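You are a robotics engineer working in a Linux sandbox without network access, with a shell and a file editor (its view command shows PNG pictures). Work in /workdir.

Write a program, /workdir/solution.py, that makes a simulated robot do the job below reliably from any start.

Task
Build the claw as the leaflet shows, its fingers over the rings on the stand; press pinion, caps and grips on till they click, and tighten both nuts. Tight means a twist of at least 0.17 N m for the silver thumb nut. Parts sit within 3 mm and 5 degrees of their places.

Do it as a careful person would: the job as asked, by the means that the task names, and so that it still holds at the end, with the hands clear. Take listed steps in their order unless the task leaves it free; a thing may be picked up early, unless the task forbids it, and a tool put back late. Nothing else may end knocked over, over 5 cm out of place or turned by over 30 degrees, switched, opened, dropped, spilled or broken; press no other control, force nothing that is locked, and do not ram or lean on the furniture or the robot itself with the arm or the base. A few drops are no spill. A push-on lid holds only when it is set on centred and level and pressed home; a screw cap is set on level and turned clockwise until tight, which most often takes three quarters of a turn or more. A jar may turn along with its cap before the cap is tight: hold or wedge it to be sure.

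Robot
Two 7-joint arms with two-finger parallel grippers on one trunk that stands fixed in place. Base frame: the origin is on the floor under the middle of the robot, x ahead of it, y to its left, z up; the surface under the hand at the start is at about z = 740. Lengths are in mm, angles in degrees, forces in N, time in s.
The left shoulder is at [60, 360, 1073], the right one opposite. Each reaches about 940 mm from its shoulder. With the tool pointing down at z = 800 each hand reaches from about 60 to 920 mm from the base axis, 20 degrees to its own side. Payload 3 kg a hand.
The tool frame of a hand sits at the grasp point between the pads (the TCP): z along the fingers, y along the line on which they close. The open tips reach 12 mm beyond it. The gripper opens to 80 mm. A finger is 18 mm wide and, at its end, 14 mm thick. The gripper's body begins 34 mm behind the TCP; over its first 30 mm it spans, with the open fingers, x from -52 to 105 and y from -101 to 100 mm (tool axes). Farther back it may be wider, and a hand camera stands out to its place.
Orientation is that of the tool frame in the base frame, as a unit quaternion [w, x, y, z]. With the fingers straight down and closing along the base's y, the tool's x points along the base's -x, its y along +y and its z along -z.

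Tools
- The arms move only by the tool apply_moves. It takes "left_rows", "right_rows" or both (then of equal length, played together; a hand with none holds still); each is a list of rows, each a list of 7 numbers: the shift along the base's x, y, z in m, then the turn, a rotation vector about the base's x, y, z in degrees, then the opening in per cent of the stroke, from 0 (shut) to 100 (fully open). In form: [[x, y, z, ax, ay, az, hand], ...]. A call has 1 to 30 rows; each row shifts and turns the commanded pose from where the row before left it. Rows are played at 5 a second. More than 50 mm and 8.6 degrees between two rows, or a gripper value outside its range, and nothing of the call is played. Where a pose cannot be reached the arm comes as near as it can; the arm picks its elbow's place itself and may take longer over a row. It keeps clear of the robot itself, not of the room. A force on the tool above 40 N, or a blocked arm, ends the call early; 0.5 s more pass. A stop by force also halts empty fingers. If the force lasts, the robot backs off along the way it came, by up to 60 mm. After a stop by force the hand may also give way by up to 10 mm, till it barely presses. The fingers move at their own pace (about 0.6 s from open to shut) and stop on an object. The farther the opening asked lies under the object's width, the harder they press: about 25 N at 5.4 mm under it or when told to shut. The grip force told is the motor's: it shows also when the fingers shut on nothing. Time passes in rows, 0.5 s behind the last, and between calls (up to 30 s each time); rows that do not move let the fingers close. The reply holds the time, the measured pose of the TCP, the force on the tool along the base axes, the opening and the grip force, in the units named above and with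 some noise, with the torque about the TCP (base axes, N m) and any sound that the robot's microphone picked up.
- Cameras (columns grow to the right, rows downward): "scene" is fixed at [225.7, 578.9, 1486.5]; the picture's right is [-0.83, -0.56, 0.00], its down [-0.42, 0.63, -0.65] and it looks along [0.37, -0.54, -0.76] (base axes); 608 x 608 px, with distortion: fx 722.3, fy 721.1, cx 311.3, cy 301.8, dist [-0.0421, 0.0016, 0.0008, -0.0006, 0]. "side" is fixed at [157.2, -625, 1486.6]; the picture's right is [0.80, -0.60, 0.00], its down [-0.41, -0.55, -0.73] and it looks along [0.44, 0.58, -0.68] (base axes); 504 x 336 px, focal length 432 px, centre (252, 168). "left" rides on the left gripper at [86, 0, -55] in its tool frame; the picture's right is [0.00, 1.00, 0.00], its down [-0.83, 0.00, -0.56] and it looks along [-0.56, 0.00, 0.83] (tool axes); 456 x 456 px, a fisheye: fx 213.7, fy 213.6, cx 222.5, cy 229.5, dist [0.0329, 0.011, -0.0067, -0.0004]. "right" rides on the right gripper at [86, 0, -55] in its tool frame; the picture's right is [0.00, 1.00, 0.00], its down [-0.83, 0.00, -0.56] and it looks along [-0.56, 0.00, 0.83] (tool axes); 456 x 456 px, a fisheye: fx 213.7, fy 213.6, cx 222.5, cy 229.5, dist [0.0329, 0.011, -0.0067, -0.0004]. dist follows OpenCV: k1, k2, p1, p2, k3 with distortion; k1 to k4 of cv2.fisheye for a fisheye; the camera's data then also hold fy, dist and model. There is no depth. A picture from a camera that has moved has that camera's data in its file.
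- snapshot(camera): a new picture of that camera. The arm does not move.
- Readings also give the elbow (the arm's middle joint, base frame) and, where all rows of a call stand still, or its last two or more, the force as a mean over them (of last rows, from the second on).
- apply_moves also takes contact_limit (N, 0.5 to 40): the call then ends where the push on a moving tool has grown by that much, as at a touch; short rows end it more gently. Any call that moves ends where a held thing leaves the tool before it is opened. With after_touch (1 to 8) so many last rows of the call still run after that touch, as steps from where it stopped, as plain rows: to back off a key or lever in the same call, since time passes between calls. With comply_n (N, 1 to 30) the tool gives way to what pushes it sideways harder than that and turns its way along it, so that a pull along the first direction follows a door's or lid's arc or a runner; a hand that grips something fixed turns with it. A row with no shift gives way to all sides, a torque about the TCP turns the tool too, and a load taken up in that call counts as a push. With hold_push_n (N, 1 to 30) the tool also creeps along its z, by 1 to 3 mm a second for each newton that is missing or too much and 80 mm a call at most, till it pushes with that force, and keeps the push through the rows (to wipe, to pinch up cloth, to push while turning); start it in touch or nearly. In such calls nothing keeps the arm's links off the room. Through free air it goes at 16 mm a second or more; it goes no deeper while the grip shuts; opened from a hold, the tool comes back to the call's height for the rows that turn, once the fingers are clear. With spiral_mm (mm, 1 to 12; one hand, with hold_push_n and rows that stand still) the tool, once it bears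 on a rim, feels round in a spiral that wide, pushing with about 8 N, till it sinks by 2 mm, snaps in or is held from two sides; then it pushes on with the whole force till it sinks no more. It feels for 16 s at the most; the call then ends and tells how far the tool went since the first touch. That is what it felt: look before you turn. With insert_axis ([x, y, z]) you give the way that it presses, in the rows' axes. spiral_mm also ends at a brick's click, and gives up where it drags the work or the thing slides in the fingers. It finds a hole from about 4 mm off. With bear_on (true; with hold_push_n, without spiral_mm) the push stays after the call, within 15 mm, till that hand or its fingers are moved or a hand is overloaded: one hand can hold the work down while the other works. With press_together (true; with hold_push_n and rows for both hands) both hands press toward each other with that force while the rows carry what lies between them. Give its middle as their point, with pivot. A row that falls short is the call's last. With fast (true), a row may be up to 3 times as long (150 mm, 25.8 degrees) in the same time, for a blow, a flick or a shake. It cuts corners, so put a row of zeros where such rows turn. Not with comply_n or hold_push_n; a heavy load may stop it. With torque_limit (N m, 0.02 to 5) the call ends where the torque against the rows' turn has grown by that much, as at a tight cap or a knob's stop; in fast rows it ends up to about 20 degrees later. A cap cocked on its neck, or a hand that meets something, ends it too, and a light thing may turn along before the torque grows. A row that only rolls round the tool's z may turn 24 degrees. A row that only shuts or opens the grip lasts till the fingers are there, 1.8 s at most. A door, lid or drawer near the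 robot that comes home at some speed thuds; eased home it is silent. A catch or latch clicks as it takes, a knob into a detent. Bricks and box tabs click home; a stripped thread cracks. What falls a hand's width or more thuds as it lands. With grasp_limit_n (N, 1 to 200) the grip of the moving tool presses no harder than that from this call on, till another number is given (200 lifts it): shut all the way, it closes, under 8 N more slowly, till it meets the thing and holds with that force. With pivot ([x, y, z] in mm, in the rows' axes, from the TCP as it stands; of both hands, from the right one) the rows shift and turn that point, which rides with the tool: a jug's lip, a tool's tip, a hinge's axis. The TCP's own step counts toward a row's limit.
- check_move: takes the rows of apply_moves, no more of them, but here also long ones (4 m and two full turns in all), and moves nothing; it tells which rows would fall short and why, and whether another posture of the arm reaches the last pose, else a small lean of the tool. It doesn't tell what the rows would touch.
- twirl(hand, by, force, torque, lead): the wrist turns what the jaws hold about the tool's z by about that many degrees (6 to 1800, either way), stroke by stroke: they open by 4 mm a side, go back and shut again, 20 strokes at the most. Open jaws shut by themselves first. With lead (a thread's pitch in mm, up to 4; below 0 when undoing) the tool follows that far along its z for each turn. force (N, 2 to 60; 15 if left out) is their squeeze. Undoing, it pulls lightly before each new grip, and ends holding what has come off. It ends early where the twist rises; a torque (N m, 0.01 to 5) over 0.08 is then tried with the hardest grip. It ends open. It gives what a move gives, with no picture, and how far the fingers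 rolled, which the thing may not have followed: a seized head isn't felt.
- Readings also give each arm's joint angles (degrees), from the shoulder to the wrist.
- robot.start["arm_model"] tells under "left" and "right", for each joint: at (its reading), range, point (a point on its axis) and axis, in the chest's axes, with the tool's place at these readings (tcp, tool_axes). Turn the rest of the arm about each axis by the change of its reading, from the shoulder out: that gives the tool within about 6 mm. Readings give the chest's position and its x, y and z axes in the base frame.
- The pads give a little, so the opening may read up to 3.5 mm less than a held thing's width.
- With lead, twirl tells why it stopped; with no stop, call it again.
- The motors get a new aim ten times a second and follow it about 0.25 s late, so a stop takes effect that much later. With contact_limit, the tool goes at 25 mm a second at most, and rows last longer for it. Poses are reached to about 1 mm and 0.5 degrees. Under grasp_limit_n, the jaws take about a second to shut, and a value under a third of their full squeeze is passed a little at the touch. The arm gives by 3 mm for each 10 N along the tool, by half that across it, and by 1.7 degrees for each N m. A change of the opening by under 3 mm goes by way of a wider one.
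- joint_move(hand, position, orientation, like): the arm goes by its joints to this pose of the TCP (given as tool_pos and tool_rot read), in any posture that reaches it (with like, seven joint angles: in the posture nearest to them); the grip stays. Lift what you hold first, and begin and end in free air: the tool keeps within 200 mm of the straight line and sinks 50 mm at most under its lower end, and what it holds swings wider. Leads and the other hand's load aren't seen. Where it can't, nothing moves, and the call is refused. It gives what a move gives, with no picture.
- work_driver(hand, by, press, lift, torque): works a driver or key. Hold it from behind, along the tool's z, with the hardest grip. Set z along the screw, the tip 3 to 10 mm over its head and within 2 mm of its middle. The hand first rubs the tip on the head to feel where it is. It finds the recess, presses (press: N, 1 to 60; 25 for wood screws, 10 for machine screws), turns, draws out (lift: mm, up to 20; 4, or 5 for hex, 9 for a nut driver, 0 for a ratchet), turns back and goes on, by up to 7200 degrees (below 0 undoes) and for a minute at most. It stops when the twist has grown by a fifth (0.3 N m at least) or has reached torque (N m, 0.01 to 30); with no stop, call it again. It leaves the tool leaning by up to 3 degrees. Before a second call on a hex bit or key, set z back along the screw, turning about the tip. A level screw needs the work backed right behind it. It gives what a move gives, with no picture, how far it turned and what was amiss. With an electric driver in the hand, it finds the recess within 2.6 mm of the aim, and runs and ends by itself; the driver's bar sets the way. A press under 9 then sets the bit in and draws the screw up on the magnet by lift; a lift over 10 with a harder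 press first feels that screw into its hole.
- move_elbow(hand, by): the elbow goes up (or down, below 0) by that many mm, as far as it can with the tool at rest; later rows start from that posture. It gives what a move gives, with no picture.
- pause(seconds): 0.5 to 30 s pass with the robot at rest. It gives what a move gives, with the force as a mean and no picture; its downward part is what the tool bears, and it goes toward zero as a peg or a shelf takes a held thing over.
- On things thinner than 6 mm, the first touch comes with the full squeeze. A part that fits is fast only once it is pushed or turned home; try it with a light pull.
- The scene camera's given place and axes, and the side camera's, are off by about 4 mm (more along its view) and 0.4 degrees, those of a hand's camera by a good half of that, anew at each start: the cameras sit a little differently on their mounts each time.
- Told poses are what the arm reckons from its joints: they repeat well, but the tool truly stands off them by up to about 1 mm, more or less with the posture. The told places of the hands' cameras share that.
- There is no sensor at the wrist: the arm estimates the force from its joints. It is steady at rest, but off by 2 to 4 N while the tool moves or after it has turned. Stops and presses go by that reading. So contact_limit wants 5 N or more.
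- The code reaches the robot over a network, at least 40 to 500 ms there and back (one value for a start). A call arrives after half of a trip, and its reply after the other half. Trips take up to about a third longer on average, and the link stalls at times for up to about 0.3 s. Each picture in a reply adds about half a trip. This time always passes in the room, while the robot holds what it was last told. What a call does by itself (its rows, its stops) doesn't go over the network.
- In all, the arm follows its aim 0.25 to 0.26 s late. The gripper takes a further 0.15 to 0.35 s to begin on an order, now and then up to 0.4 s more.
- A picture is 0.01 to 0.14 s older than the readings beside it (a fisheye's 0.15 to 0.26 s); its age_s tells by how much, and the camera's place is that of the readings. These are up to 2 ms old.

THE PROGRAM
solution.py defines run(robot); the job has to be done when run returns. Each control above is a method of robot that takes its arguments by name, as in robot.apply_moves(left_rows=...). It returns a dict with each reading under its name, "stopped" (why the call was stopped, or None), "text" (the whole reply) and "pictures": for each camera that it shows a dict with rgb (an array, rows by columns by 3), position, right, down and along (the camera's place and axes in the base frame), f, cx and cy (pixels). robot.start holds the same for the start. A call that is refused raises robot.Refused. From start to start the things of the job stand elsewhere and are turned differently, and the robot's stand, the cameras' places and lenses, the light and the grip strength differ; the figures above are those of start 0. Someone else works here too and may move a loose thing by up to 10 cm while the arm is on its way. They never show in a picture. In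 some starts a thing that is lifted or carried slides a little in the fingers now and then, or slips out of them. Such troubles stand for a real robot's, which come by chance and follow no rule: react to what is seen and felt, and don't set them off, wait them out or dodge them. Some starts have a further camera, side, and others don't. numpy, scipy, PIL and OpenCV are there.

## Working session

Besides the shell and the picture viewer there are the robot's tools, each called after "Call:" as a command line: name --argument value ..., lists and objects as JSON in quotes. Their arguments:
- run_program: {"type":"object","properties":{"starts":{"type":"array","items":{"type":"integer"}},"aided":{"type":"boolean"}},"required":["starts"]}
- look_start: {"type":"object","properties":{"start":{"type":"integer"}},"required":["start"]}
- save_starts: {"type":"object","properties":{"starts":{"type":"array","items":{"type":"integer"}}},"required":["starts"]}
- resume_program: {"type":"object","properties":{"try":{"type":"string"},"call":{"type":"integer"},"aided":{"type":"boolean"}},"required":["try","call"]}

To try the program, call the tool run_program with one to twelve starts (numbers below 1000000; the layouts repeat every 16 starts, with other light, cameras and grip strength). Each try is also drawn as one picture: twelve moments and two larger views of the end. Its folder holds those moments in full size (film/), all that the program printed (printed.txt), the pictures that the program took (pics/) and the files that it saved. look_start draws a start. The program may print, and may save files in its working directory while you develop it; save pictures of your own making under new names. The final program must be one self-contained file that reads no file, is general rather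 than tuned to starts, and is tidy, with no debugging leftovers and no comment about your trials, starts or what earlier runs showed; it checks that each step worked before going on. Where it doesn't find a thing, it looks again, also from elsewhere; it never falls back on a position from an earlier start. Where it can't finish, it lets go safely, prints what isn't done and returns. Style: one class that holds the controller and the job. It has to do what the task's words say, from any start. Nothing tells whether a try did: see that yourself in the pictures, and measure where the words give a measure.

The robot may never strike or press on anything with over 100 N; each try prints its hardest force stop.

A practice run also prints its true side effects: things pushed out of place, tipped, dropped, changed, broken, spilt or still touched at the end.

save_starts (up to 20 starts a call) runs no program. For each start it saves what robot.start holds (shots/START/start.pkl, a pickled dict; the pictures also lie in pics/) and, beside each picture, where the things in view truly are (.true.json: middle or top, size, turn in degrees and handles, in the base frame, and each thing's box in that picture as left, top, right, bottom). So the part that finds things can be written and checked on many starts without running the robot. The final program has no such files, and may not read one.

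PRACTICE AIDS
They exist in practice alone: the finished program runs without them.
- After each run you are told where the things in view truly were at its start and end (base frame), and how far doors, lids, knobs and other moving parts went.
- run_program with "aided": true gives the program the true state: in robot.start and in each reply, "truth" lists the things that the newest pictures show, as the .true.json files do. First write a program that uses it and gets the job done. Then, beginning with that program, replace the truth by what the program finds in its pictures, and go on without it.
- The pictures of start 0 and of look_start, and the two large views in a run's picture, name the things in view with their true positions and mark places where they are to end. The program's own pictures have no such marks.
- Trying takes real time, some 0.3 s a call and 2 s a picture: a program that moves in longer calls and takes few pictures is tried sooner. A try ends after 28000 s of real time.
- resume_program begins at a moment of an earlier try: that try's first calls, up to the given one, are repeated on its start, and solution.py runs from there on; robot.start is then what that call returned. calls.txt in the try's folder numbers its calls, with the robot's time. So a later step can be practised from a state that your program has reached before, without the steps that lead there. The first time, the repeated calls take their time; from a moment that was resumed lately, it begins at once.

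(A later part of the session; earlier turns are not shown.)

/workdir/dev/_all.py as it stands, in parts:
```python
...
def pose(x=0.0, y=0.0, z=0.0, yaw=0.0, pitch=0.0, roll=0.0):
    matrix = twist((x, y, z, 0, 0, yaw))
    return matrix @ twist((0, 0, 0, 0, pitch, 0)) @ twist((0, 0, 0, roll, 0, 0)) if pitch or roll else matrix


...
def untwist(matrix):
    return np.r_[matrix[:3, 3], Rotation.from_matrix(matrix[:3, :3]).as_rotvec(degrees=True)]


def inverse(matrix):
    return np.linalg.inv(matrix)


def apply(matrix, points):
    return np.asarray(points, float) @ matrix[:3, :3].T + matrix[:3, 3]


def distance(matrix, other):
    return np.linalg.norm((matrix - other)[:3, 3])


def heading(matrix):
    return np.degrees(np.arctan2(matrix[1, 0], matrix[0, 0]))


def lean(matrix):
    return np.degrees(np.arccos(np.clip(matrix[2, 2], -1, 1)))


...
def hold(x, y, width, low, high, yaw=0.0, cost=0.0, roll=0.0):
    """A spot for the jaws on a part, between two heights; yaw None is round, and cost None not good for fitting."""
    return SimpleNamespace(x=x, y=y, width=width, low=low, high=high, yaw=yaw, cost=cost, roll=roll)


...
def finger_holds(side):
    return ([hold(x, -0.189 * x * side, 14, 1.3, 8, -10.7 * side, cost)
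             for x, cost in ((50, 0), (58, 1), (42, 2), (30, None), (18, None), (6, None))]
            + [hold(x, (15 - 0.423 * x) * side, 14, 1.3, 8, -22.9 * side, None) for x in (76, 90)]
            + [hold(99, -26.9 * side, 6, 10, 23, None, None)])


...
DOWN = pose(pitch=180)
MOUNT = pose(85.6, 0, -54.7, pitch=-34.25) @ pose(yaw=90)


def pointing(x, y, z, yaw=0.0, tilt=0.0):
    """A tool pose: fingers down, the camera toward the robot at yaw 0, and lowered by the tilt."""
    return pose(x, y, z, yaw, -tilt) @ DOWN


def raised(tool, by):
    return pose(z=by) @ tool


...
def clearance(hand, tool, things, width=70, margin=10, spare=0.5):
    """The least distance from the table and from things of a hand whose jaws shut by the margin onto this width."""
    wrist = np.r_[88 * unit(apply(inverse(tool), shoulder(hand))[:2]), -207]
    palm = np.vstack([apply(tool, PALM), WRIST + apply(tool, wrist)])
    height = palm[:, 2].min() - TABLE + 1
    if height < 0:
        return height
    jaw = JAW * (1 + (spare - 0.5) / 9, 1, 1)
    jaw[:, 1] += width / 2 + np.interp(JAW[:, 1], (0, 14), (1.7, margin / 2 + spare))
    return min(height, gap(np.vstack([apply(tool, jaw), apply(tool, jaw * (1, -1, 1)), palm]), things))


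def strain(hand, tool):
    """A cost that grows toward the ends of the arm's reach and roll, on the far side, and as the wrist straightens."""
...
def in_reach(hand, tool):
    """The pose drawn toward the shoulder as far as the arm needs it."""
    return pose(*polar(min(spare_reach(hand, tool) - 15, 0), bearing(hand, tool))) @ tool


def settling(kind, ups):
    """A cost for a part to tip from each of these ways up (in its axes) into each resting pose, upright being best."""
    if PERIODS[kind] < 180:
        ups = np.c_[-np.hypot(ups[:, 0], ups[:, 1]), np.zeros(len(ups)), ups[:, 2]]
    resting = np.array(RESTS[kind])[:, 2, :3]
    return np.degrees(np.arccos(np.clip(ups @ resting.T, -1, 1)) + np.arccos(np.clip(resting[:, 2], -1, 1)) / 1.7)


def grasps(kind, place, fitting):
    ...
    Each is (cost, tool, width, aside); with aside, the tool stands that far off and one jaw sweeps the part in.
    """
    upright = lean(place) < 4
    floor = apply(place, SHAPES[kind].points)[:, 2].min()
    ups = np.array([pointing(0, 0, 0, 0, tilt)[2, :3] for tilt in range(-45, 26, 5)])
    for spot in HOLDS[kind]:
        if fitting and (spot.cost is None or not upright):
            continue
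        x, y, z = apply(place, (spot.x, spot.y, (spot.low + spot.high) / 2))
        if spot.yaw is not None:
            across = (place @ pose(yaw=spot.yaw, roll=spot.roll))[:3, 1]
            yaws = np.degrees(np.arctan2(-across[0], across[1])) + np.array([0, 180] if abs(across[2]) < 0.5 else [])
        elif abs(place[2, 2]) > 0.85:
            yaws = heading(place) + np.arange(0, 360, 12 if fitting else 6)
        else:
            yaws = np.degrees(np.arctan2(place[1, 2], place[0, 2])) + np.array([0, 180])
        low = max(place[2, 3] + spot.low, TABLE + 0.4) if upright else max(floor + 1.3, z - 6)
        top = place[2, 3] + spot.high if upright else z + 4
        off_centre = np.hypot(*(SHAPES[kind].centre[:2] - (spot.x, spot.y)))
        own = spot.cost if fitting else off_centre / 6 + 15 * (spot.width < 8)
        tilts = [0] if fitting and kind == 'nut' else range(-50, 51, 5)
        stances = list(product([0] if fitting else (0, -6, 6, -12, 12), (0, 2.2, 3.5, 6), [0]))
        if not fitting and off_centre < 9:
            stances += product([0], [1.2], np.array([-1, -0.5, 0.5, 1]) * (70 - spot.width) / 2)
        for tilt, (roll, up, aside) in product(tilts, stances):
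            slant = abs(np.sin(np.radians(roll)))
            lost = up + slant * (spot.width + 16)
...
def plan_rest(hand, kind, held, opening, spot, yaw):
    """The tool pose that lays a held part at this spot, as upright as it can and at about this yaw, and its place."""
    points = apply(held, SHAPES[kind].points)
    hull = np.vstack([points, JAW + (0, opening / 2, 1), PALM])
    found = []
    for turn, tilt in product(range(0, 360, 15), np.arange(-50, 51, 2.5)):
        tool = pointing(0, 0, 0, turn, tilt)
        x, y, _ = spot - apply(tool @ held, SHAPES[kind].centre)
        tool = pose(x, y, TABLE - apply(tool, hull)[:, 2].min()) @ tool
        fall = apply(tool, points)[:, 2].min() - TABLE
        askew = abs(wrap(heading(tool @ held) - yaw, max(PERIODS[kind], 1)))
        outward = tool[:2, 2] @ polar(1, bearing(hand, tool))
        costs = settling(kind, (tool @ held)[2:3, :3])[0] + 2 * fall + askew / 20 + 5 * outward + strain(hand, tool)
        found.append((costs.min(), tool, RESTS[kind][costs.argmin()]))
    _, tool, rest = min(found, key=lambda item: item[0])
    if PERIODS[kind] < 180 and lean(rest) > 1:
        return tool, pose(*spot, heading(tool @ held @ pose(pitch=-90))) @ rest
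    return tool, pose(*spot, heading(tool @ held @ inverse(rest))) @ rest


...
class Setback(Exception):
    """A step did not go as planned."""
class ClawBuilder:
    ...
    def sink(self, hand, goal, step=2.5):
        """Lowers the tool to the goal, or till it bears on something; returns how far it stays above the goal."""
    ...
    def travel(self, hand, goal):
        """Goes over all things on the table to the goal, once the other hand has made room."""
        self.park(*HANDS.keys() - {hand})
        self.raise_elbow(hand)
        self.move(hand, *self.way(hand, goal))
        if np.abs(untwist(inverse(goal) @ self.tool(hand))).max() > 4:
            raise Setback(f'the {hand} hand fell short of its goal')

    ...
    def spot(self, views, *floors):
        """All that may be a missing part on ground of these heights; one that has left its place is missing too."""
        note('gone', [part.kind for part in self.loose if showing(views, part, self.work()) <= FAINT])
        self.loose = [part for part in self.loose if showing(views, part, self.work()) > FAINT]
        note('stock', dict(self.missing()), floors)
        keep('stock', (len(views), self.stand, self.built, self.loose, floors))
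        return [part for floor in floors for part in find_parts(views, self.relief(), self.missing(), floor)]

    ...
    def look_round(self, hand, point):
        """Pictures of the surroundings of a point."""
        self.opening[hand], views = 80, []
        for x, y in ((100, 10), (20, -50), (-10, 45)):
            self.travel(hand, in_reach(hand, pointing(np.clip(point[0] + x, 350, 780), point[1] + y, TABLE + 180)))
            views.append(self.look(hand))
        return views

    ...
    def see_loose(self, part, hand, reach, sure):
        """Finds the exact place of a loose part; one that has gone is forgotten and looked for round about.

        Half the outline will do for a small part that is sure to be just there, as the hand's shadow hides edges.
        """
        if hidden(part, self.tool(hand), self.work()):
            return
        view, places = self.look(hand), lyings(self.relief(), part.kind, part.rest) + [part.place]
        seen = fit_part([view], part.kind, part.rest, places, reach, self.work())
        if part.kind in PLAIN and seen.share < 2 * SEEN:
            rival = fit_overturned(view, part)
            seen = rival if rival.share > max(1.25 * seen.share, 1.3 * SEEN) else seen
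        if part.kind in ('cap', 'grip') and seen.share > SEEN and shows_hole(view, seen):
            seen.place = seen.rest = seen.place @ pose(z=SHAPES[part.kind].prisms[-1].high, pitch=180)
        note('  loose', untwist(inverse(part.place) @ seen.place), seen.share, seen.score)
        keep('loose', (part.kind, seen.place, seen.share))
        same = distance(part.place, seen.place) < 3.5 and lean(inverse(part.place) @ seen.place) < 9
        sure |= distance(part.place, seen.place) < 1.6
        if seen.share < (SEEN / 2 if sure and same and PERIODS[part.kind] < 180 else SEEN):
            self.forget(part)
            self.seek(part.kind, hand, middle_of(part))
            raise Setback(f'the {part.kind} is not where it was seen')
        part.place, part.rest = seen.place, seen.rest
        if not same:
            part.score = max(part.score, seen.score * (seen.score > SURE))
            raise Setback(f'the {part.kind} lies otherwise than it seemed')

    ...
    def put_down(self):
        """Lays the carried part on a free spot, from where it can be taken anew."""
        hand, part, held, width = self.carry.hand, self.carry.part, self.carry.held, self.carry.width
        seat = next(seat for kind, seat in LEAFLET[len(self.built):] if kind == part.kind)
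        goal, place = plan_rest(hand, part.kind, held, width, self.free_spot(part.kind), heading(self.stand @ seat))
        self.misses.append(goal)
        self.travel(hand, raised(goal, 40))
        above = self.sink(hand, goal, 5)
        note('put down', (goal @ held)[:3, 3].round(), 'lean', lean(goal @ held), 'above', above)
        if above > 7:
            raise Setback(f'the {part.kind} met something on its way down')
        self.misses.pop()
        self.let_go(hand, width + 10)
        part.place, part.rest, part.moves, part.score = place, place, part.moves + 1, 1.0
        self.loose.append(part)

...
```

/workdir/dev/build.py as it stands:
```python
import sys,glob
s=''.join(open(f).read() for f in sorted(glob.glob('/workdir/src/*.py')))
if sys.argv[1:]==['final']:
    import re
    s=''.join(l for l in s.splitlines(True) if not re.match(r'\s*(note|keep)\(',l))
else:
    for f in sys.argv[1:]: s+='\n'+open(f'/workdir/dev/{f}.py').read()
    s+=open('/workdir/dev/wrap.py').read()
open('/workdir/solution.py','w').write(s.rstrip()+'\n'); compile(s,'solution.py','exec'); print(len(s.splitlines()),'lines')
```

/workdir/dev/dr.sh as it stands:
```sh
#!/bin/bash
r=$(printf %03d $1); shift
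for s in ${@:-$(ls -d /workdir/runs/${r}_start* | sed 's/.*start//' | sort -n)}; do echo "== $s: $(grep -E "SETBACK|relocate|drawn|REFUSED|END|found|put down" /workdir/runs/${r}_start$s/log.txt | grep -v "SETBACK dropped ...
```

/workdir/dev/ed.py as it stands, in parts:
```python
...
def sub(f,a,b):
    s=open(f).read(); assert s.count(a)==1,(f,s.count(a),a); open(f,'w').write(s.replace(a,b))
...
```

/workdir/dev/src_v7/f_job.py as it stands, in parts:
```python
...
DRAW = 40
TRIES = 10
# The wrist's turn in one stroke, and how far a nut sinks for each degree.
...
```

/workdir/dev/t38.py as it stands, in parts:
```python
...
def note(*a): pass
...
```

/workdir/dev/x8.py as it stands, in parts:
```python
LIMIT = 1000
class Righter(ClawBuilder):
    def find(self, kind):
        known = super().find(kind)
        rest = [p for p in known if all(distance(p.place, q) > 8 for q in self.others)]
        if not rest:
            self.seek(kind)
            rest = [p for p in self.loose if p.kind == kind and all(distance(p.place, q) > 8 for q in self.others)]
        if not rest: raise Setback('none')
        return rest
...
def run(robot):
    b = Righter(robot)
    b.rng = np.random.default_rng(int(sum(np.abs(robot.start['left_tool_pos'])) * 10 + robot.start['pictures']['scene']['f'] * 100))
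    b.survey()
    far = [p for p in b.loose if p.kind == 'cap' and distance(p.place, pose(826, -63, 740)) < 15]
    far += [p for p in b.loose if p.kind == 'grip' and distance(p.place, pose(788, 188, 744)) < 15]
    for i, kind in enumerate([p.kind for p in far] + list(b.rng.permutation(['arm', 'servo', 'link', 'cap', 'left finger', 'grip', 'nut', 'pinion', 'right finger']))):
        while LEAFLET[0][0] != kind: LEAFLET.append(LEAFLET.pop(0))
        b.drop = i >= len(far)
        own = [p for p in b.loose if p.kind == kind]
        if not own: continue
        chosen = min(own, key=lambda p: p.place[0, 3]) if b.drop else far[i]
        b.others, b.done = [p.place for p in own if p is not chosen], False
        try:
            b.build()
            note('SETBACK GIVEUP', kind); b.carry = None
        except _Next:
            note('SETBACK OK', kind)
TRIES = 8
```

View /workdir/v/a.png

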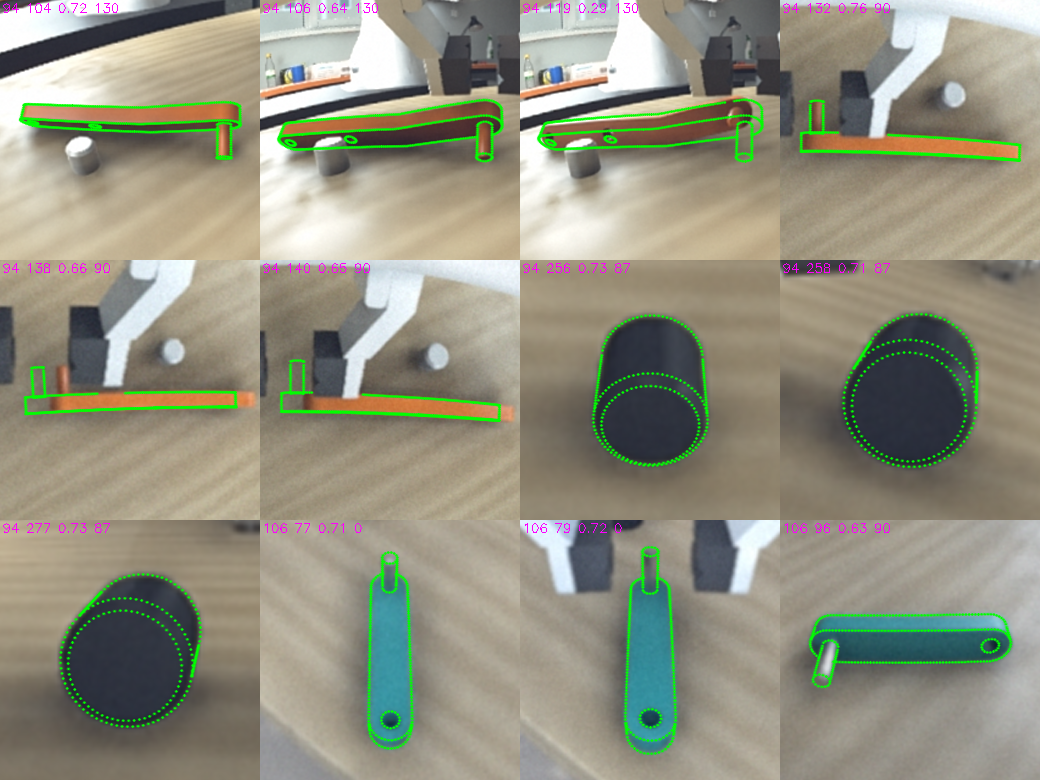

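```bash
cd /workdir/dev; cat ed.py; PYTHONPATH=. python - <<'E'
from ed import *
# lying round parts: the jaws must reach below the axis
sub(R,"""        x, y, z = apply(place, (spot.x, spot.y, (spot.low + spot.high) / 2))
        if spot.yaw is not None:""","""        x, y, z = apply(place, (spot.x, spot.y, (spot.low + spot.high) / 2))
        low = max(place[2, 3] + spot.low, TABLE + 0.4) if upright else max(floor + 1.3, z - 6)
        top = place[2, 3] + spot.high if upright else z + 4
        if spot.yaw is not None:""")
sub(R,"""            yaws = np.degrees(np.arctan2(place[1, 2], place[0, 2])) + np.array([0, 180])
        low = max(place[2, 3] + spot.low, TABLE + 0.4) if upright else max(floor + 1.3, z - 6)
        top = place[2, 3] + spot.high if upright else z + 4
""","""            yaws, top = np.degrees(np.arctan2(place[1, 2], place[0, 2])) + np.array([0, 180]), z
""")
sub(B,"+ [hold(99, -26.9 * side, 6, 10, 23, None, None)])","+ [hold(99, -26.9 * side, 6, low, 23, None, None) for low in (10, 17, 22)])")
# fall
sub(R,"""        costs = settling(kind, (tool @ held)[2:3, :3])[0] + 2 * fall + askew / 20 + 5 * outward + strain(hand, tool)
""","""        bounce = 2 * fall + (10 * fall / np.ptp(SHAPES[kind].points, axis=0).max()) ** 2
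        costs = settling(kind, (tool @ held)[2:3, :3])[0] + bounce + askew / 20 + 5 * outward + strain(hand, tool)
""")
# wall
sub(R,"""MOUNT = pose(85.6, 0, -54.7, pitch=-34.25) @ pose(yaw=90)
""","""MOUNT = pose(85.6, 0, -54.7, pitch=-34.25) @ pose(yaw=90)
# No part of a hand goes farther to the right than this, as the room's wall stands beyond.
WALL = -540
""")
sub(R,"""    height = palm[:, 2].min() - TABLE + 1
    if height < 0:
        return height
""","""    least = (palm[:, 1:].min(0) - (WALL, TABLE - 1)).min()
    if least < 0:
        return least
""")
sub(R,"return min(height, gap(","return min(least, gap(")
sub(R,'"""The least distance from the table and from things of a hand whose','"""The least distance from table, wall and things of a hand whose')
sub(J,"""        for x, y in ((100, 10), (20, -50), (-10, 45)):
            self.travel(hand, in_reach(hand, pointing(np.clip(point[0] + x, 350, 780), point[1] + y, TABLE + 180)))
""","""        for x, y in np.clip(np.add(point[:2], [(100, 10), (20, -50), (-10, 45)]), (350, WALL + 110), (780, 600)):
            self.travel(hand, in_reach(hand, pointing(x, y, TABLE + 180)))
""")
# spin and trust
sub(J,"""        note('  loose', untwist(inverse(part.place) @ seen.place), seen.share, seen.score)
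""","""        if PERIODS[part.kind] < 180 and lean(part.place) > 9:
            seen.place = seen.place @ pose(yaw=-heading(inverse(part.place) @ seen.place))
        note('  loose', untwist(inverse(part.place) @ seen.place), seen.share, seen.score)
""")
sub(J,"""        if not same:
            part.score = max(part.score, seen.score * (seen.score > SURE))
""","""        if not same or tipped > 5:
            part.score = max(1.8 * part.score, seen.score * (seen.score > SURE))
""")
sub(J,"""        part.place, part.rest = seen.place, seen.rest
        if not same""","""        part.place, part.rest, tipped = seen.place, seen.rest, lean(seen.place @ inverse(part.place))
        if not same""")
# gentle touchdown
sub(J,"""        above = self.sink(hand, goal, 5)
        note('put down'""","""        self.sink(hand, raised(goal, 3), 5)
        above = self.sink(hand, goal, 1)
        note('put down'""")
E
cat t44.py two.sh
```

```text
A,B,C,D,R,J=('/workdir/src/'+x+'.py' for x in('a_geometry','b_kit','c_vision','d_table','e_robot','f_job'))
def sub(f,a,b):
    s=open(f).read(); assert s.count(a)==1,(f,s.count(a),a); open(f,'w').write(s.replace(a,b))
def redef(f,name,text):
    """replace def name(...) block"""
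    import re
    s=open(f).read(); m=re.search(r'^( *)def '+name+r'\(',s,re.M); assert m,name
    ind=len(m.group(1)); e=re.compile(r'\n+(?= {0,%d}\S)|\n*\Z'%ind).search(s,m.end())
    open(f,'w').write(s[:m.start()]+text.strip('\n')+s[e.start():])
from t12 import *
import lib
b=state(25,101); b.loose=[]; half=int(sys.argv[1])
for k in [('servo','arm','cap'),('link','left finger','pinion')][half]:
  for rest in RESTS[k][1:]:
   for yaw in (33,130,250):
    cap=SimpleNamespace(kind=k,moves=0); cap.place=cap.rest=pose(520,150,740,yaw)@rest; o=[]
    for i in range(4):
        if lean(cap.place)<1: break
        p=b.plan(cap); b.carry=p
        if p.cost==np.inf: o.append('inf'); break
        g,pl=plan_rest(p.hand,k,pose(0,p.aside,0)@inverse(p.grasp),p.width,b.free_spot(k),0); o.append(f'{p.cost:.0f} w{p.width} {lean(g@inverse(p.grasp)):.0f}>{lean(pl):.0f}')
        cap.place=cap.rest=pl; cap.moves+=1
    print(k,round(lean(rest)),yaw,o)
#!/bin/bash
export OMP_NUM_THREADS=1 OPENBLAS_NUM_THREADS=1; cd /workdir/dev; (python $1 0 >/tmp/a.txt & sleep 1; python $1 1 > /tmp/b.txt; wait); sort /tmp/a.txt /tmp/b.txt
```

```bash
cd /workdir/dev; PYTHONPATH=. python - <<'E'
from ed import *
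sub(J,"""        self.sink(hand, raised(goal, 3), 5)
        above = self.sink(hand, goal, 1)
        note('put down', (goal @ held)[:3, 3].round(), 'lean', lean(goal @ held), 'above', above)
        if above > 7:
            raise Setback(f'the {part.kind} met something on its way down')
""","""        if self.sink(hand, raised(goal, 3), 5) > 4:
            raise Setback(f'the {part.kind} met something on its way down')
        self.sink(hand, goal, 1)
        note('put down', (goal @ held)[:3, 3].round(), 'lean', lean(goal @ held))
""")
E
sed -i "s/\[('servo','arm','cap'),('link','left finger','pinion')\]/[('nut','grip','cap','spacer'),('left finger','pinion')]/; s/for yaw in (33,130,250)/for yaw in (33,200)/; s/{lean(g@inverse(p.grasp)):.0f}>/{lean(g@inverse(p.grasp)):.0f} f{apply(g@inverse(p.grasp),SHAPES[k].points)[:,2].min()-740:.1f}>/" t44.py; time ./two.sh t44.py
```

```text
cap 180 200 ['228 w13 118 f2.2>90', '56 w13 20 f3.5>0']
cap 180 33 ['228 w13 118 f2.2>90', '56 w13 20 f3.5>0']
cap 90 200 ['56 w13 20 f3.5>0']
cap 90 33 ['88 w13 20 f3.1>0']
grip 180 200 ['227 w17 103 f3.4>90', '52 w17 12 f0.1>0']
grip 180 33 ['227 w17 103 f3.4>90', '52 w17 12 f0.1>0']
grip 90 200 ['51 w17 12 f0.1>0']
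grip 90 33 ['80 w17 20 f0.0>0']
left finger 130 200 ['255 w6 50 f0.0>0']
left finger 130 33 ['253 w6 50 f0.0>0']
left finger 168 200 ['293 w14 168 f0.0>168', '291 w6 90 f0.0>90', '87 w6 15 f0.0>0']
left finger 168 33 ['292 w14 168 f0.0>168', '291 w6 90 f0.0>90', '87 w6 15 f0.0>0']
left finger 90 200 ['87 w6 15 f0.0>0']
left finger 90 200 ['87 w6 5 f0.0>0']
left finger 90 33 ['164 w6 10 f0.0>0']
left finger 90 33 ['85 w6 5 f0.0>0']
nut 180 200 ['229 w24 103 f0.0>90', '52 w24 37 f1.1>37', '3 w24 1 f2.2>0']
nut 180 33 ['229 w24 103 f0.0>90', '52 w24 37 f1.1>37', '3 w24 1 f2.2>0']
nut 37 200 ['6 w24 1 f1.6>0']
nut 37 33 ['6 w24 1 f0.7>0']
nut 90 200 ['51 w24 12 f3.9>0']
nut 90 33 ['60 w24 38 f0.0>37', '3 w24 1 f2.2>0']
pinion 121 200 ['128 w24 43 f1.9>0']
pinion 121 33 ['161 w24 48 f0.5>0']
pinion 180 200 ['224 w24 120 f0.0>121', '130 w24 43 f1.9>0']
pinion 180 33 ['224 w24 120 f0.1>121', '129 w24 43 f1.9>0']
spacer 90 200 ['56 w12 32 f2.4>0']
spacer 90 33 ['89 w12 30 f2.2>0']
real	1m33.883s
user	2m11.950s
sys	0m1.503s
```

```bash
cd /workdir/dev; PYTHONPATH=. python - <<'E'
from ed import *
sub(R,"(10 * fall / np.ptp","(16 * fall / np.ptp")
f='/workdir/dev/x8.py'
s=open(f).read()
s=s.replace("distance(p.place, q) > 8 for q in self.others","distance(p.place, q.place) > 8 for q in self.others").replace("[p.place for p in own if p is not chosen]","[p for p in own if p is not chosen]")
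s=s.replace("list(b.rng.permutation(['arm', 'servo', 'link', 'cap', 'left finger', 'grip', 'nut', 'pinion', 'right finger']))","list(b.rng.permutation(['cap', 'spacer', 'grip', 'nut'])) + list(b.rng.permutation(['arm', 'servo', 'link', 'left finger', 'pinion', 'right finger', 'cover']))")
s=s.replace("TRIES = 8","TRIES = 10").replace("LIMIT = 1000","LIMIT = 1100")
open(f,'w').write(s)
E
cd ..; cd dev; timeout 400 python dry.py 6 | tail -2; cd ..; python dev/build.py x8
```

```text
The claw is built.
865.4000000000038 Counter() []
2112 lines
```

Call:
run_program --starts '[110,46,78,94,30,101,99,100]' --aided true

```text
start 110: the program ran to its end; ended at 1100 s after 404 calls; force stops 0; side effects: claw pinion is still touched; picture: runs/029_start110/film.png
truly, at the start (base frame, mm): claw body middle [673.0, 90.0, 775.0], turned -90.0 degrees; blue servo middle [454.0, -2.0, 758.0], turned -9.0 degrees; geared arm middle [481.0, 308.0, 752.0], turned 111.0 degrees; straight link middle [755.0, 475.0, 752.0], turned 174.0 degrees; left claw finger middle [617.0, 262.0, 755.0], turned -6.0 degrees; short brass spacer middle [823.0, 67.0, 745.0], turned -58.0 degrees; geared arm middle [523.0, 405.0, 752.0], turned 30.0 degrees; straight link middle [729.0, 189.0, 752.0], turned 96.0 degrees; right claw finger middle [731.0, 273.0, 755.0], turned -90.0 degrees; short brass spacer middle [588.0, -50.0, 749.0], turned -127.0 degrees; claw cover middle [722.0, -184.0, 754.0], turned -90.0 degrees; red pinion middle [624.0, -320.0, 748.0], turned -151.0 degrees; push-on cap middle [527.0, 210.0, 746.0], turned 25.0 degrees; push-on cap middle [478.0, 112.0, 746.0], turned -24.0 degrees; rubber grip middle [712.0, -112.0, 753.0], turned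 -137.0 degrees; silver thumb nut middle [583.0, -153.0, 750.0], turned 8.0 degrees
truly, at the end (base frame, mm): claw body middle [633.0, 90.0, 775.0], turned -90.0 degrees; blue servo middle [454.0, -2.0, 758.0], turned -9.0 degrees; geared arm middle [481.0, 308.0, 752.0], turned 111.0 degrees; straight link middle [755.0, 475.0, 752.0], turned 174.0 degrees; left claw finger middle [617.0, 262.0, 755.0], turned -6.0 degrees; short brass spacer middle [823.0, 67.0, 745.0], turned -58.0 degrees; geared arm middle [523.0, 405.0, 752.0], turned 30.0 degrees; straight link middle [389.0, 253.0, 752.0], turned -60.0 degrees; right claw finger middle [731.0, 273.0, 755.0], turned -90.0 degrees; short brass spacer middle [459.0, -145.0, 745.0], turned -81.0 degrees; claw cover middle [722.0, -184.0, 754.0], turned -90.0 degrees; red pinion middle [487.0, -208.0, 773.0], turned -152.0 degrees; push-on cap middle [527.0, 210.0, 746.0], turned 25.0 degrees; push-on cap middle [478.0, 112.0, 746.0], turned -24.0 degrees; rubber grip middle [712.0, -112.0, 753.0], turned -137.0 degrees; silver thumb nut middle [400.0, -140.0, 746.0], turned 115.0 degrees
Setback: the cap lies otherwise than it seemed.
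Setback: the cap lies otherwise than it seemed.
Setback: the cap lies otherwise than it seemed.
Setback: the cap lies otherwise than it seemed.
Setback: dropped.
Setback: the grip lies otherwise than it seemed.
Setback: the grip lies otherwise than it seemed.
Setback: the grip lies otherwise than it seemed.
Setback: dropped.
Setback: the nut is not where it was seen.
Setback: dropped.
Setback: dropped.
Setback: the cap lies otherwise than it seemed.
Setback: the cap lies otherwise than it seemed.
Setback: dropped.
Setback: the link lies otherwise than it seemed.
Setback: dropped.
time limit

start 46: the program ran to its end; ended at 1116 s after 400 calls; force stops 0; side effects: none; picture: runs/029_start46/film.png
truly, at the start (base frame, mm): claw body middle [673.0, 90.0, 775.0], turned -90.0 degrees; blue servo middle [454.0, -2.0, 758.0], turned -9.0 degrees; geared arm middle [481.0, 308.0, 752.0], turned 111.0 degrees; straight link middle [755.0, 475.0, 752.0], turned 174.0 degrees; left claw finger middle [617.0, 262.0, 755.0], turned -6.0 degrees; short brass spacer middle [823.0, 67.0, 745.0], turned -58.0 degrees; geared arm middle [523.0, 405.0, 752.0], turned 30.0 degrees; straight link middle [729.0, 189.0, 752.0], turned 96.0 degrees; right claw finger middle [731.0, 273.0, 755.0], turned -90.0 degrees; short brass spacer middle [588.0, -50.0, 749.0], turned -127.0 degrees; claw cover middle [722.0, -184.0, 754.0], turned -90.0 degrees; red pinion middle [624.0, -320.0, 748.0], turned -151.0 degrees; push-on cap middle [527.0, 210.0, 746.0], turned 25.0 degrees; push-on cap middle [478.0, 112.0, 746.0], turned -24.0 degrees; rubber grip middle [712.0, -112.0, 753.0], turned -137.0 degrees; silver thumb nut middle [583.0, -153.0, 750.0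], turned 8.0 degrees
truly, at the end (base frame, mm): claw body middle [635.0, 91.0, 775.0], turned -90.0 degrees; blue servo middle [421.0, -61.0, 758.0], turned -90.0 degrees; geared arm middle [460.0, 277.0, 752.0], turned -60.0 degrees; straight link middle [755.0, 475.0, 752.0], turned 174.0 degrees; left claw finger middle [617.0, 262.0, 755.0], turned -6.0 degrees; short brass spacer middle [823.0, 67.0, 745.0], turned -58.0 degrees; geared arm middle [523.0, 405.0, 752.0], turned 30.0 degrees; straight link middle [729.0, 189.0, 752.0], turned 96.0 degrees; right claw finger middle [363.0, 63.0, 751.0], turned -47.0 degrees; short brass spacer middle [431.0, 190.0, 745.0], turned 157.0 degrees; claw cover middle [395.0, -241.0, 742.0], turned -90.0 degrees; red pinion middle [624.0, -320.0, 748.0], turned -151.0 degrees; push-on cap middle [527.0, 210.0, 746.0], turned 25.0 degrees; push-on cap middle [478.0, 112.0, 746.0], turned -24.0 degrees; rubber grip middle [712.0, -112.0, 753.0], turned -137.0 degrees; silver thumb nut middle [465.0, -163.0, 746.0], turned 85.0 degrees
Setback: the cap lies otherwise than it seemed.
Setback: the cap lies otherwise than it seemed.
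Setback: the cap lies otherwise than it seemed.
Setback: dropped.
Setback: the grip lies otherwise than it seemed.
Setback: dropped.
Setback: the nut lies otherwise than it seemed.
Setback: dropped.
Setback: dropped.
Setback: the spacer lies otherwise than it seemed.
Setback: dropped.
Setback: dropped.
Setback: the servo lies otherwise than it seemed.
Setback: dropped.
Setback: dropped.
time limit

start 78: the program ran to its end; ended at 1103 s after 407 calls; force stops 1, the hardest at 40 N; side effects: none; picture: runs/029_start78/film.png
truly, at the start (base frame, mm): claw body middle [673.0, 90.0, 775.0], turned -90.0 degrees; blue servo middle [454.0, -2.0, 758.0], turned -9.0 degrees; geared arm middle [481.0, 308.0, 752.0], turned 111.0 degrees; straight link middle [755.0, 475.0, 752.0], turned 174.0 degrees; left claw finger middle [617.0, 262.0, 755.0], turned -6.0 degrees; short brass spacer middle [823.0, 67.0, 745.0], turned -58.0 degrees; geared arm middle [523.0, 405.0, 752.0], turned 30.0 degrees; straight link middle [729.0, 189.0, 752.0], turned 96.0 degrees; right claw finger middle [731.0, 273.0, 755.0], turned -90.0 degrees; short brass spacer middle [588.0, -50.0, 749.0], turned -127.0 degrees; claw cover middle [722.0, -184.0, 754.0], turned -90.0 degrees; red pinion middle [624.0, -320.0, 748.0], turned -151.0 degrees; push-on cap middle [527.0, 210.0, 746.0], turned 25.0 degrees; push-on cap middle [478.0, 112.0, 746.0], turned -24.0 degrees; rubber grip middle [712.0, -112.0, 753.0], turned -137.0 degrees; silver thumb nut middle [583.0, -153.0, 750.0], turned 8.0 degrees
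truly, at the end (base frame, mm): claw body middle [635.0, 91.0, 775.0], turned -91.0 degrees; blue servo middle [454.0, -2.0, 758.0], turned -9.0 degrees; geared arm middle [482.0, 308.0, 752.0], turned 112.0 degrees; straight link middle [755.0, 475.0, 752.0], turned 174.0 degrees; left claw finger middle [395.0, 256.0, 747.0], turned 42.0 degrees; geared arm middle [523.0, 405.0, 752.0], turned 30.0 degrees; straight link middle [729.0, 189.0, 752.0], turned 96.0 degrees; right claw finger middle [731.0, 273.0, 755.0], turned -90.0 degrees; short brass spacer middle [400.0, -136.0, 745.0], turned -131.0 degrees; claw cover middle [722.0, -184.0, 754.0], turned -90.0 degrees; red pinion middle [624.0, -320.0, 748.0], turned -151.0 degrees; push-on cap middle [527.0, 210.0, 746.0], turned 25.0 degrees; push-on cap middle [478.0, 112.0, 746.0], turned -24.0 degrees; rubber grip middle [712.0, -112.0, 753.0], turned -137.0 degrees; silver thumb nut middle [455.0, -150.0, 746.0], turned 16.0 degrees; push-on cap middle [435.0, 200.0, 746.0], turned -31.0 degrees
Setback: the cap lies otherwise than it seemed.
Setback: the cap lies otherwise than it seemed.
Setback: the cap lies otherwise than it seemed.
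Setback: dropped.
Setback: the nut is not where it was seen.
Setback: dropped.
Setback: stopped in row 1 (right hand): the force on the tool passed its limit at 40 N (the readings are from after the stop); the commanded pose is now the measured one.
Setback: the grip lies otherwise than it seemed.
Setback: the left hand fell short of its goal.
Setback: dropped.
Setback: the cap lies otherwise than it seemed.
Setback: the cap lies otherwise than it seemed.
Setback: dropped.
Setback: the jaws find no good hold on the left finger.
Setback: the jaws find no good hold on the left finger.
time limit

start 94: the program ran to its end; ended at 1106 s after 456 calls; force stops 0; side effects: none; picture: runs/029_start94/film.png
truly, at the start (base frame, mm): claw body middle [673.0, 90.0, 775.0], turned -90.0 degrees; blue servo middle [454.0, -1.0, 758.0], turned -9.0 degrees; geared arm middle [481.0, 308.0, 752.0], turned 111.0 degrees; straight link middle [755.0, 475.0, 752.0], turned 174.0 degrees; left claw finger middle [617.0, 263.0, 755.0], turned -6.0 degrees; short brass spacer middle [823.0, 67.0, 745.0], turned -58.0 degrees; geared arm middle [523.0, 406.0, 752.0], turned 30.0 degrees; straight link middle [729.0, 189.0, 752.0], turned 96.0 degrees; right claw finger middle [731.0, 273.0, 755.0], turned -90.0 degrees; short brass spacer middle [588.0, -50.0, 749.0], turned -127.0 degrees; claw cover middle [722.0, -184.0, 754.0], turned -90.0 degrees; red pinion middle [624.0, -319.0, 748.0], turned -151.0 degrees; push-on cap middle [527.0, 211.0, 746.0], turned 25.0 degrees; push-on cap middle [478.0, 112.0, 746.0], turned -24.0 degrees; rubber grip middle [712.0, -112.0, 753.0], turned -137.0 degrees; silver thumb nut middle [583.0, -153.0,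 750.0], turned 8.0 degrees
truly, at the end (base frame, mm): claw body middle [633.0, 92.0, 775.0], turned -90.0 degrees; blue servo middle [454.0, -1.0, 758.0], turned -9.0 degrees; geared arm middle [481.0, 308.0, 752.0], turned 111.0 degrees; straight link middle [755.0, 475.0, 752.0], turned 174.0 degrees; left claw finger middle [617.0, 263.0, 755.0], turned -6.0 degrees; short brass spacer middle [823.0, 67.0, 745.0], turned -58.0 degrees; geared arm middle [523.0, 406.0, 752.0], turned 30.0 degrees; straight link middle [729.0, 189.0, 752.0], turned 96.0 degrees; right claw finger middle [731.0, 273.0, 755.0], turned -90.0 degrees; short brass spacer middle [588.0, -50.0, 749.0], turned -127.0 degrees; claw cover middle [722.0, -184.0, 754.0], turned -90.0 degrees; red pinion middle [624.0, -319.0, 748.0], turned -151.0 degrees; push-on cap middle [527.0, 211.0, 746.0], turned 25.0 degrees; push-on cap middle [478.0, 112.0, 746.0], turned -24.0 degrees; rubber grip middle [712.0, -112.0, 753.0], turned -137.0 degrees; silver thumb nut middle [583.0, -153.0, 750.0], turned 8.0 degrees
Setback: the cap lies otherwise than it seemed.
Setback: the cap lies otherwise than it seemed.
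Setback: the cap lies otherwise than it seemed.
Setback: dropped.
Setback: the grip lies otherwise than it seemed.
Setback: the grip lies otherwise than it seemed.
Setback: the grip is not where it was seen.
Setback: the grip is not where it was seen.
Setback: the grip lies otherwise than it seemed.
Setback: the grip is not where it was seen.
Setback: the grip is not where it was seen.
time limit

start 30: the program ran to its end; ended at 1103 s after 459 calls; force stops 0; side effects: none; picture: runs/029_start30/film.png
truly, at the start (base frame, mm): claw body middle [673.0, 90.0, 775.0], turned -90.0 degrees; blue servo middle [454.0, -1.0, 758.0], turned -9.0 degrees; geared arm middle [481.0, 308.0, 752.0], turned 111.0 degrees; straight link middle [755.0, 475.0, 752.0], turned 174.0 degrees; left claw finger middle [617.0, 263.0, 755.0], turned -6.0 degrees; short brass spacer middle [823.0, 67.0, 745.0], turned -58.0 degrees; geared arm middle [523.0, 406.0, 752.0], turned 30.0 degrees; straight link middle [729.0, 189.0, 752.0], turned 96.0 degrees; right claw finger middle [731.0, 273.0, 755.0], turned -90.0 degrees; short brass spacer middle [588.0, -50.0, 749.0], turned -127.0 degrees; claw cover middle [722.0, -184.0, 754.0], turned -90.0 degrees; red pinion middle [624.0, -319.0, 748.0], turned -151.0 degrees; push-on cap middle [527.0, 211.0, 746.0], turned 25.0 degrees; push-on cap middle [478.0, 112.0, 746.0], turned -24.0 degrees; rubber grip middle [712.0, -112.0, 753.0], turned -137.0 degrees; silver thumb nut middle [583.0, -153.0, 750.0], turned 8.0 degrees
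truly, at the end (base frame, mm): claw body middle [634.0, 90.0, 775.0], turned -90.0 degrees; blue servo middle [454.0, -1.0, 758.0], turned -9.0 degrees; geared arm middle [481.0, 308.0, 752.0], turned 111.0 degrees; straight link middle [755.0, 475.0, 752.0], turned 174.0 degrees; left claw finger middle [617.0, 263.0, 755.0], turned -6.0 degrees; short brass spacer middle [823.0, 67.0, 745.0], turned -58.0 degrees; geared arm middle [523.0, 406.0, 752.0], turned 30.0 degrees; straight link middle [729.0, 189.0, 752.0], turned 96.0 degrees; right claw finger middle [731.0, 273.0, 755.0], turned -90.0 degrees; short brass spacer middle [588.0, -50.0, 749.0], turned -127.0 degrees; claw cover middle [722.0, -184.0, 754.0], turned -90.0 degrees; red pinion middle [624.0, -319.0, 748.0], turned -151.0 degrees; push-on cap middle [527.0, 211.0, 746.0], turned 25.0 degrees; push-on cap middle [478.0, 112.0, 746.0], turned -24.0 degrees; rubber grip middle [712.0, -112.0, 753.0], turned -137.0 degrees; silver thumb nut middle [515.0, -137.0, 746.0], turned -27.0 degrees
Setback: the cap lies otherwise than it seemed.
Setback: the cap is not where it was seen.
Setback: the cap lies otherwise than it seemed.
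Setback: the cap lies otherwise than it seemed.
Setback: dropped.
Setback: the jaws find no good hold on the nut.
Setback: none.
Setback: the jaws find no good hold on the nut.
Setback: none.
Setback: the jaws find no good hold on the nut.
time limit

start 101: the program ran to its end; ended at 1127 s after 376 calls; force stops 0; side effects: none; picture: runs/029_start101/film.png
truly, at the start (base frame, mm): claw body middle [673.0, 40.0, 775.0], turned -90.0 degrees; blue servo middle [475.0, -52.0, 758.0], turned 32.0 degrees; geared arm middle [640.0, 286.0, 756.0], turned -172.0 degrees; straight link middle [496.0, 112.0, 752.0], turned 13.0 degrees; left claw finger middle [809.0, 370.0, 751.0], turned -143.0 degrees; short brass spacer middle [615.0, -209.0, 749.0], turned 106.0 degrees; geared arm middle [659.0, 427.0, 752.0], turned 34.0 degrees; straight link middle [493.0, 419.0, 752.0], turned -26.0 degrees; right claw finger middle [737.0, 172.0, 755.0], turned 74.0 degrees; short brass spacer middle [520.0, -199.0, 745.0], turned 98.0 degrees; claw cover middle [722.0, -234.0, 754.0], turned -90.0 degrees; red pinion middle [863.0, -240.0, 748.0], turned -65.0 degrees; push-on cap middle [482.0, -311.0, 746.0], turned 146.0 degrees; push-on cap middle [748.0, -170.0, 750.0], turned -170.0 degrees; rubber grip middle [671.0, -316.0, 749.0], turned -58.0 degrees; silver thumb nut middle [584.0, -299.0, 748.0], turned -166.0 degrees
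truly, at the end (base frame, mm): claw body middle [673.0, 40.0, 775.0], turned -90.0 degrees; blue servo middle [475.0, -52.0, 758.0], turned 32.0 degrees; geared arm middle [464.0, 217.0, 752.0], turned -56.0 degrees; straight link middle [496.0, 112.0, 752.0], turned 13.0 degrees; left claw finger middle [387.0, 299.0, 751.0], turned -94.0 degrees; short brass spacer middle [615.0, -209.0, 749.0], turned 106.0 degrees; geared arm middle [659.0, 427.0, 752.0], turned 34.0 degrees; straight link middle [482.0, 160.0, 752.0], turned -96.0 degrees; right claw finger middle [737.0, 172.0, 755.0], turned 74.0 degrees; short brass spacer middle [388.0, -165.0, 745.0], turned -108.0 degrees; claw cover middle [722.0, -234.0, 754.0], turned -90.0 degrees; red pinion middle [448.0, -200.0, 748.0], turned 87.0 degrees; push-on cap middle [482.0, -311.0, 746.0], turned 146.0 degrees; push-on cap middle [748.0, -170.0, 750.0], turned -170.0 degrees; rubber grip middle [671.0, -316.0, 749.0], turned -58.0 degrees; silver thumb nut middle [390.0, 85.0, 746.0], turned 104.0 degrees
Setback: dropped.
Setback: the cap lies otherwise than it seemed.
Setback: the nut lies otherwise than it seemed.
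Setback: dropped.
Setback: dropped.
Setback: the spacer lies otherwise than it seemed.
Setback: dropped.
Setback: the grip lies otherwise than it seemed.
Setback: dropped.
Setback: dropped.
Setback: dropped.
Setback: the pinion lies otherwise than it seemed.
Setback: dropped.
time limit

start 99: the program ran to its end; ended at 1105 s after 434 calls; force stops 0; side effects: claw pinion is still touched; picture: runs/029_start99/film.png
truly, at the start (base frame, mm): claw body middle [677.0, -47.0, 775.0], turned -86.0 degrees; blue servo middle [588.0, -296.0, 762.0], turned 163.0 degrees; geared arm middle [595.0, 183.0, 756.0], turned -79.0 degrees; straight link middle [446.0, 283.0, 752.0], turned -37.0 degrees; left claw finger middle [731.0, 201.0, 755.0], turned -90.0 degrees; short brass spacer middle [463.0, -349.0, 745.0], turned -177.0 degrees; geared arm middle [441.0, 127.0, 752.0], turned 164.0 degrees; straight link middle [629.0, 301.0, 752.0], turned -82.0 degrees; right claw finger middle [728.0, 114.0, 755.0], turned -70.0 degrees; short brass spacer middle [794.0, -261.0, 749.0], turned -128.0 degrees; claw cover middle [722.0, -334.0, 754.0], turned -90.0 degrees; red pinion middle [535.0, -183.0, 748.0], turned -156.0 degrees; push-on cap middle [808.0, -156.0, 746.0], turned -7.0 degrees; push-on cap middle [516.0, -293.0, 746.0], turned -13.0 degrees; rubber grip middle [503.0, -361.0, 749.0], turned -135.0 degrees; silver thumb nut middle [535.0, -251.0, 746.0], turned -148.0 degrees
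truly, at the end (base frame, mm): claw body middle [677.0, -47.0, 775.0], turned -86.0 degrees; blue servo middle [588.0, -296.0, 762.0], turned 163.0 degrees; geared arm middle [595.0, 182.0, 756.0], turned -79.0 degrees; straight link middle [446.0, 283.0, 752.0], turned -37.0 degrees; left claw finger middle [731.0, 201.0, 755.0], turned -90.0 degrees; short brass spacer middle [450.0, -71.0, 745.0], turned 21.0 degrees; geared arm middle [370.0, 120.0, 752.0], turned -175.0 degrees; straight link middle [629.0, 301.0, 752.0], turned -82.0 degrees; right claw finger middle [728.0, 114.0, 755.0], turned -70.0 degrees; short brass spacer middle [794.0, -261.0, 749.0], turned -128.0 degrees; claw cover middle [722.0, -334.0, 754.0], turned -90.0 degrees; red pinion middle [66.0, 71.0, 150.0], turned -57.0 degrees; push-on cap middle [808.0, -156.0, 746.0], turned -7.0 degrees; push-on cap middle [455.0, -18.0, 746.0], turned -23.0 degrees; rubber grip middle [503.0, -361.0, 749.0], turned -135.0 degrees; silver thumb nut middle [535.0, -251.0, 746.0], turned -148.0 degrees
Setback: dropped.
Setback: the cap lies otherwise than it seemed.
Setback: the cap lies otherwise than it seemed.
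Setback: dropped.
Setback: the grip lies otherwise than it seemed.
Setback: dropped.
Setback: dropped.
Setback: dropped.
Setback: no pinion is to be seen.
time limit

start 100: the program ran to its end; ended at 1111 s after 418 calls; force stops 0; side effects: none; picture: runs/029_start100/film.png
truly, at the start (base frame, mm): claw body middle [673.0, -66.0, 775.0], turned -89.0 degrees; blue servo middle [585.0, -472.0, 758.0], turned -55.0 degrees; geared arm middle [609.0, 362.0, 752.0], turned 70.0 degrees; straight link middle [509.0, 194.0, 752.0], turned 114.0 degrees; left claw finger middle [731.0, 202.0, 755.0], turned -90.0 degrees; short brass spacer middle [790.0, -256.0, 749.0], turned 149.0 degrees; geared arm middle [426.0, 210.0, 752.0], turned 155.0 degrees; straight link middle [753.0, 258.0, 756.0], turned 97.0 degrees; right claw finger middle [650.0, 119.0, 755.0], turned 81.0 degrees; short brass spacer middle [750.0, -398.0, 745.0], turned 179.0 degrees; claw cover middle [722.0, -334.0, 754.0], turned -90.0 degrees; red pinion middle [681.0, -417.0, 748.0], turned -168.0 degrees; push-on cap middle [509.0, -290.0, 746.0], turned -96.0 degrees; push-on cap middle [892.0, -292.0, 746.0], turned 62.0 degrees; rubber grip middle [516.0, -46.0, 749.0], turned 32.0 degrees; silver thumb nut middle [628.0, -204.0, 750.0], turned 7.0 degrees
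truly, at the end (base frame, mm): claw body middle [673.0, -66.0, 775.0], turned -89.0 degrees; blue servo middle [373.0, -311.0, 750.0], turned 149.0 degrees; geared arm middle [609.0, 362.0, 752.0], turned 70.0 degrees; straight link middle [393.0, -140.0, 752.0], turned -75.0 degrees; left claw finger middle [731.0, 202.0, 755.0], turned -90.0 degrees; short brass spacer middle [790.0, -255.0, 749.0], turned 149.0 degrees; geared arm middle [434.0, 113.0, 752.0], turned -60.0 degrees; straight link middle [753.0, 258.0, 756.0], turned 97.0 degrees; right claw finger middle [650.0, 119.0, 755.0], turned 81.0 degrees; short brass spacer middle [415.0, 10.0, 745.0], turned -126.0 degrees; claw cover middle [722.0, -333.0, 754.0], turned -90.0 degrees; red pinion middle [681.0, -417.0, 748.0], turned -168.0 degrees; push-on cap middle [509.0, -290.0, 746.0], turned -96.0 degrees; push-on cap middle [892.0, -292.0, 746.0], turned 62.0 degrees; rubber grip middle [466.0, 29.0, 749.0], turned 31.0 degrees; silver thumb nut middle [628.0, -203.0, 750.0], turned 8.0 degrees
Setback: dropped.
Setback: the cap lies otherwise than it seemed.
Setback: the cap lies otherwise than it seemed.
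Setback: dropped.
Setback: the grip lies otherwise than it seemed.
Setback: the grip lies otherwise than it seemed.
Setback: dropped.
Setback: dropped.
Setback: the spacer lies otherwise than it seemed.
Setback: dropped.
Setback: dropped.
Setback: dropped.
time limit
```

```bash
cd /workdir/dev; ./dr.sh 29 110 46 78 94 30 | cut -c1-900
```

```text
== 110: 35 F[823 66 745] 0.27 0.27 L0;38 !cap other;39 rel inf;50 put 0;57 drawn [-40.34 0.45 -0.25] 4.3;64 !cap other;65 rel inf;76 put 90;78 rel inf;82 !cap other;83 rel inf;95 put 35;99 !cap other;110 put 0;112 !OK cap;122 
   DROP grip;131 F[397 133 748] 0.66 0.53 L90;131 rel inf;141 put 12;145 !grip other;146 rel inf;156 put 107;158 rel inf;160 !grip other;163 rel inf;173 put 14;177 !grip other;188 put 0;190 !OK grip;199 
   DROP spacer;219 put 0;221 !OK spacer;231 !nut gone;240 
   DROP nut;259 put 0;261 !OK nut;272 
   DROP cap;283 !cap other;284 rel inf;294 put 32;298 !cap other;309 put 0;311 !OK cap;311 rel 105;321 put 0;332 
   DROP link;343 F[360 238 746] 0.61 0.49 L90;343 rel inf;355 put 12;361 !link other;372 put 0;374 !OK link;385 
   DROP pinion;
== 46: 38 !cap other;39 rel inf;50 put 0;57 drawn [-39.85 0.97 -0.2 ] 4.6;65 !cap other;66 rel inf;77 put 90;79 rel inf;92 put 32;96 !cap other;107 put 0;109 !OK cap;119 
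   DROP grip;128 F[296 77 748] 0.82 0.39 L89;128 rel inf;138 put 12;142 !grip other;153 put 0;155 !OK grip;165 
   DROP nut;176 !nut other;187 put 0;189 !OK nut;199 
   DROP cap;218 put 0;220 !OK cap;229 
   DROP spacer;238 F[379 241 746] 0.58 0.44 L88;238 rel inf;249 put 38;253 !spacer other;264 put 0;266 !OK spacer;276 
   DROP cover;295 put 0;298 !OK cover;307 
   DROP servo;316 F[ 461 -128 750] 0.6 0.48 L90;316 F[ 464 -163 745] 0.55 0.43 L180;316 rel inf;326 put 12;330 !servo other;340 put 0;342 !OK servo;353 
   DROP arm;379 put 0;381 !OK arm;390 
   DROP right finger;
== 78: 34 F[822 66 745] 0.3 0.29 L0;37 !cap other;38 rel inf;49 put 0;56 drawn [-39.96 0.67 0.07] 4.6;65 !cap other;66 rel inf;77 put 90;79 rel inf;92 put 37;96 !cap other;107 put 0;109 !OK cap;118 
   DROP nut;137 !nut gone;147 put 0;149 !OK nut;159 
   DROP grip;187 F[484 85 748] 0.62 0.48 L90;187 rel inf;194 !stopped in row 1 (right hand): the force on the tool pa;196 rel inf;206 put 89;208 rel inf;210 !grip other;214 rel inf;226 put 12;238 put 0;240 !OK grip;248 !left hand fell short of its goal;252 put 0;266 put 0;268 !OK spacer;278 
   DROP cap;289 !cap other;290 rel inf;302 put 30;307 !cap other;318 put 0;320 !OK cap;329 
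   DROP left finger;339 F[391 263 751] 0.69 0.52 L91;339 rel inf;339 !jaws find no good hold on the left finger;339 rel inf;339 !jaws find no good hold on the left finger;394 F[391 263 749] 0.69 0.55 L90;394 rel inf;
== 94: 35 F[615 265 751] 0.63 0.63 L2;38 !cap other;39 rel inf;50 put 0;58 drawn [-40.26 0.52 0.13] 4.5;64 !cap other;65 rel inf;76 put 90;78 rel inf;91 put 35;95 !cap other;106 put 0;108 !OK cap;118 
   DROP grip;182 F[555 209 755] 0.28 0.28 L33;182 rel inf;185 !grip other;186 rel inf;190 !grip other;254 F[614 212 756] 0.22 0.22 L15;254 !grip gone;254 rel inf;319 F[563 411 753] 0.24 0.19 L0;319 !grip gone;323 !grip other;324 rel inf;389 F[566 301 753] 0.19 0.19 L0;389 !grip gone;454 F[705 278 747] 0.26 0.19 L98;454 !grip gone;454 rel inf;
== 30: 35 F[822 66 745] 0.27 0.27 L0;38 !cap other;39 rel inf;50 !cap gone;50 rel inf;55 drawn [-40.06 0.46 -0.39] 4.4;61 !cap other;62 rel inf;73 put 90;75 rel inf;88 put 27;92 !cap other;104 put 0;106 !OK cap;116 
   DROP nut;180 F[ 351 -551 748] 0.15 0.15 L0;180 rel inf;180 !jaws find no good hold on the nut;237 !none;296 F[ 864 -242 748] 0.18 0.18 L0;296 rel inf;296 !jaws find no good hold on the nut;353 !none;410 F[1049 206 748] 0.15 0.15 L0;410 rel inf;410 !jaws find no good hold on the nut;
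```

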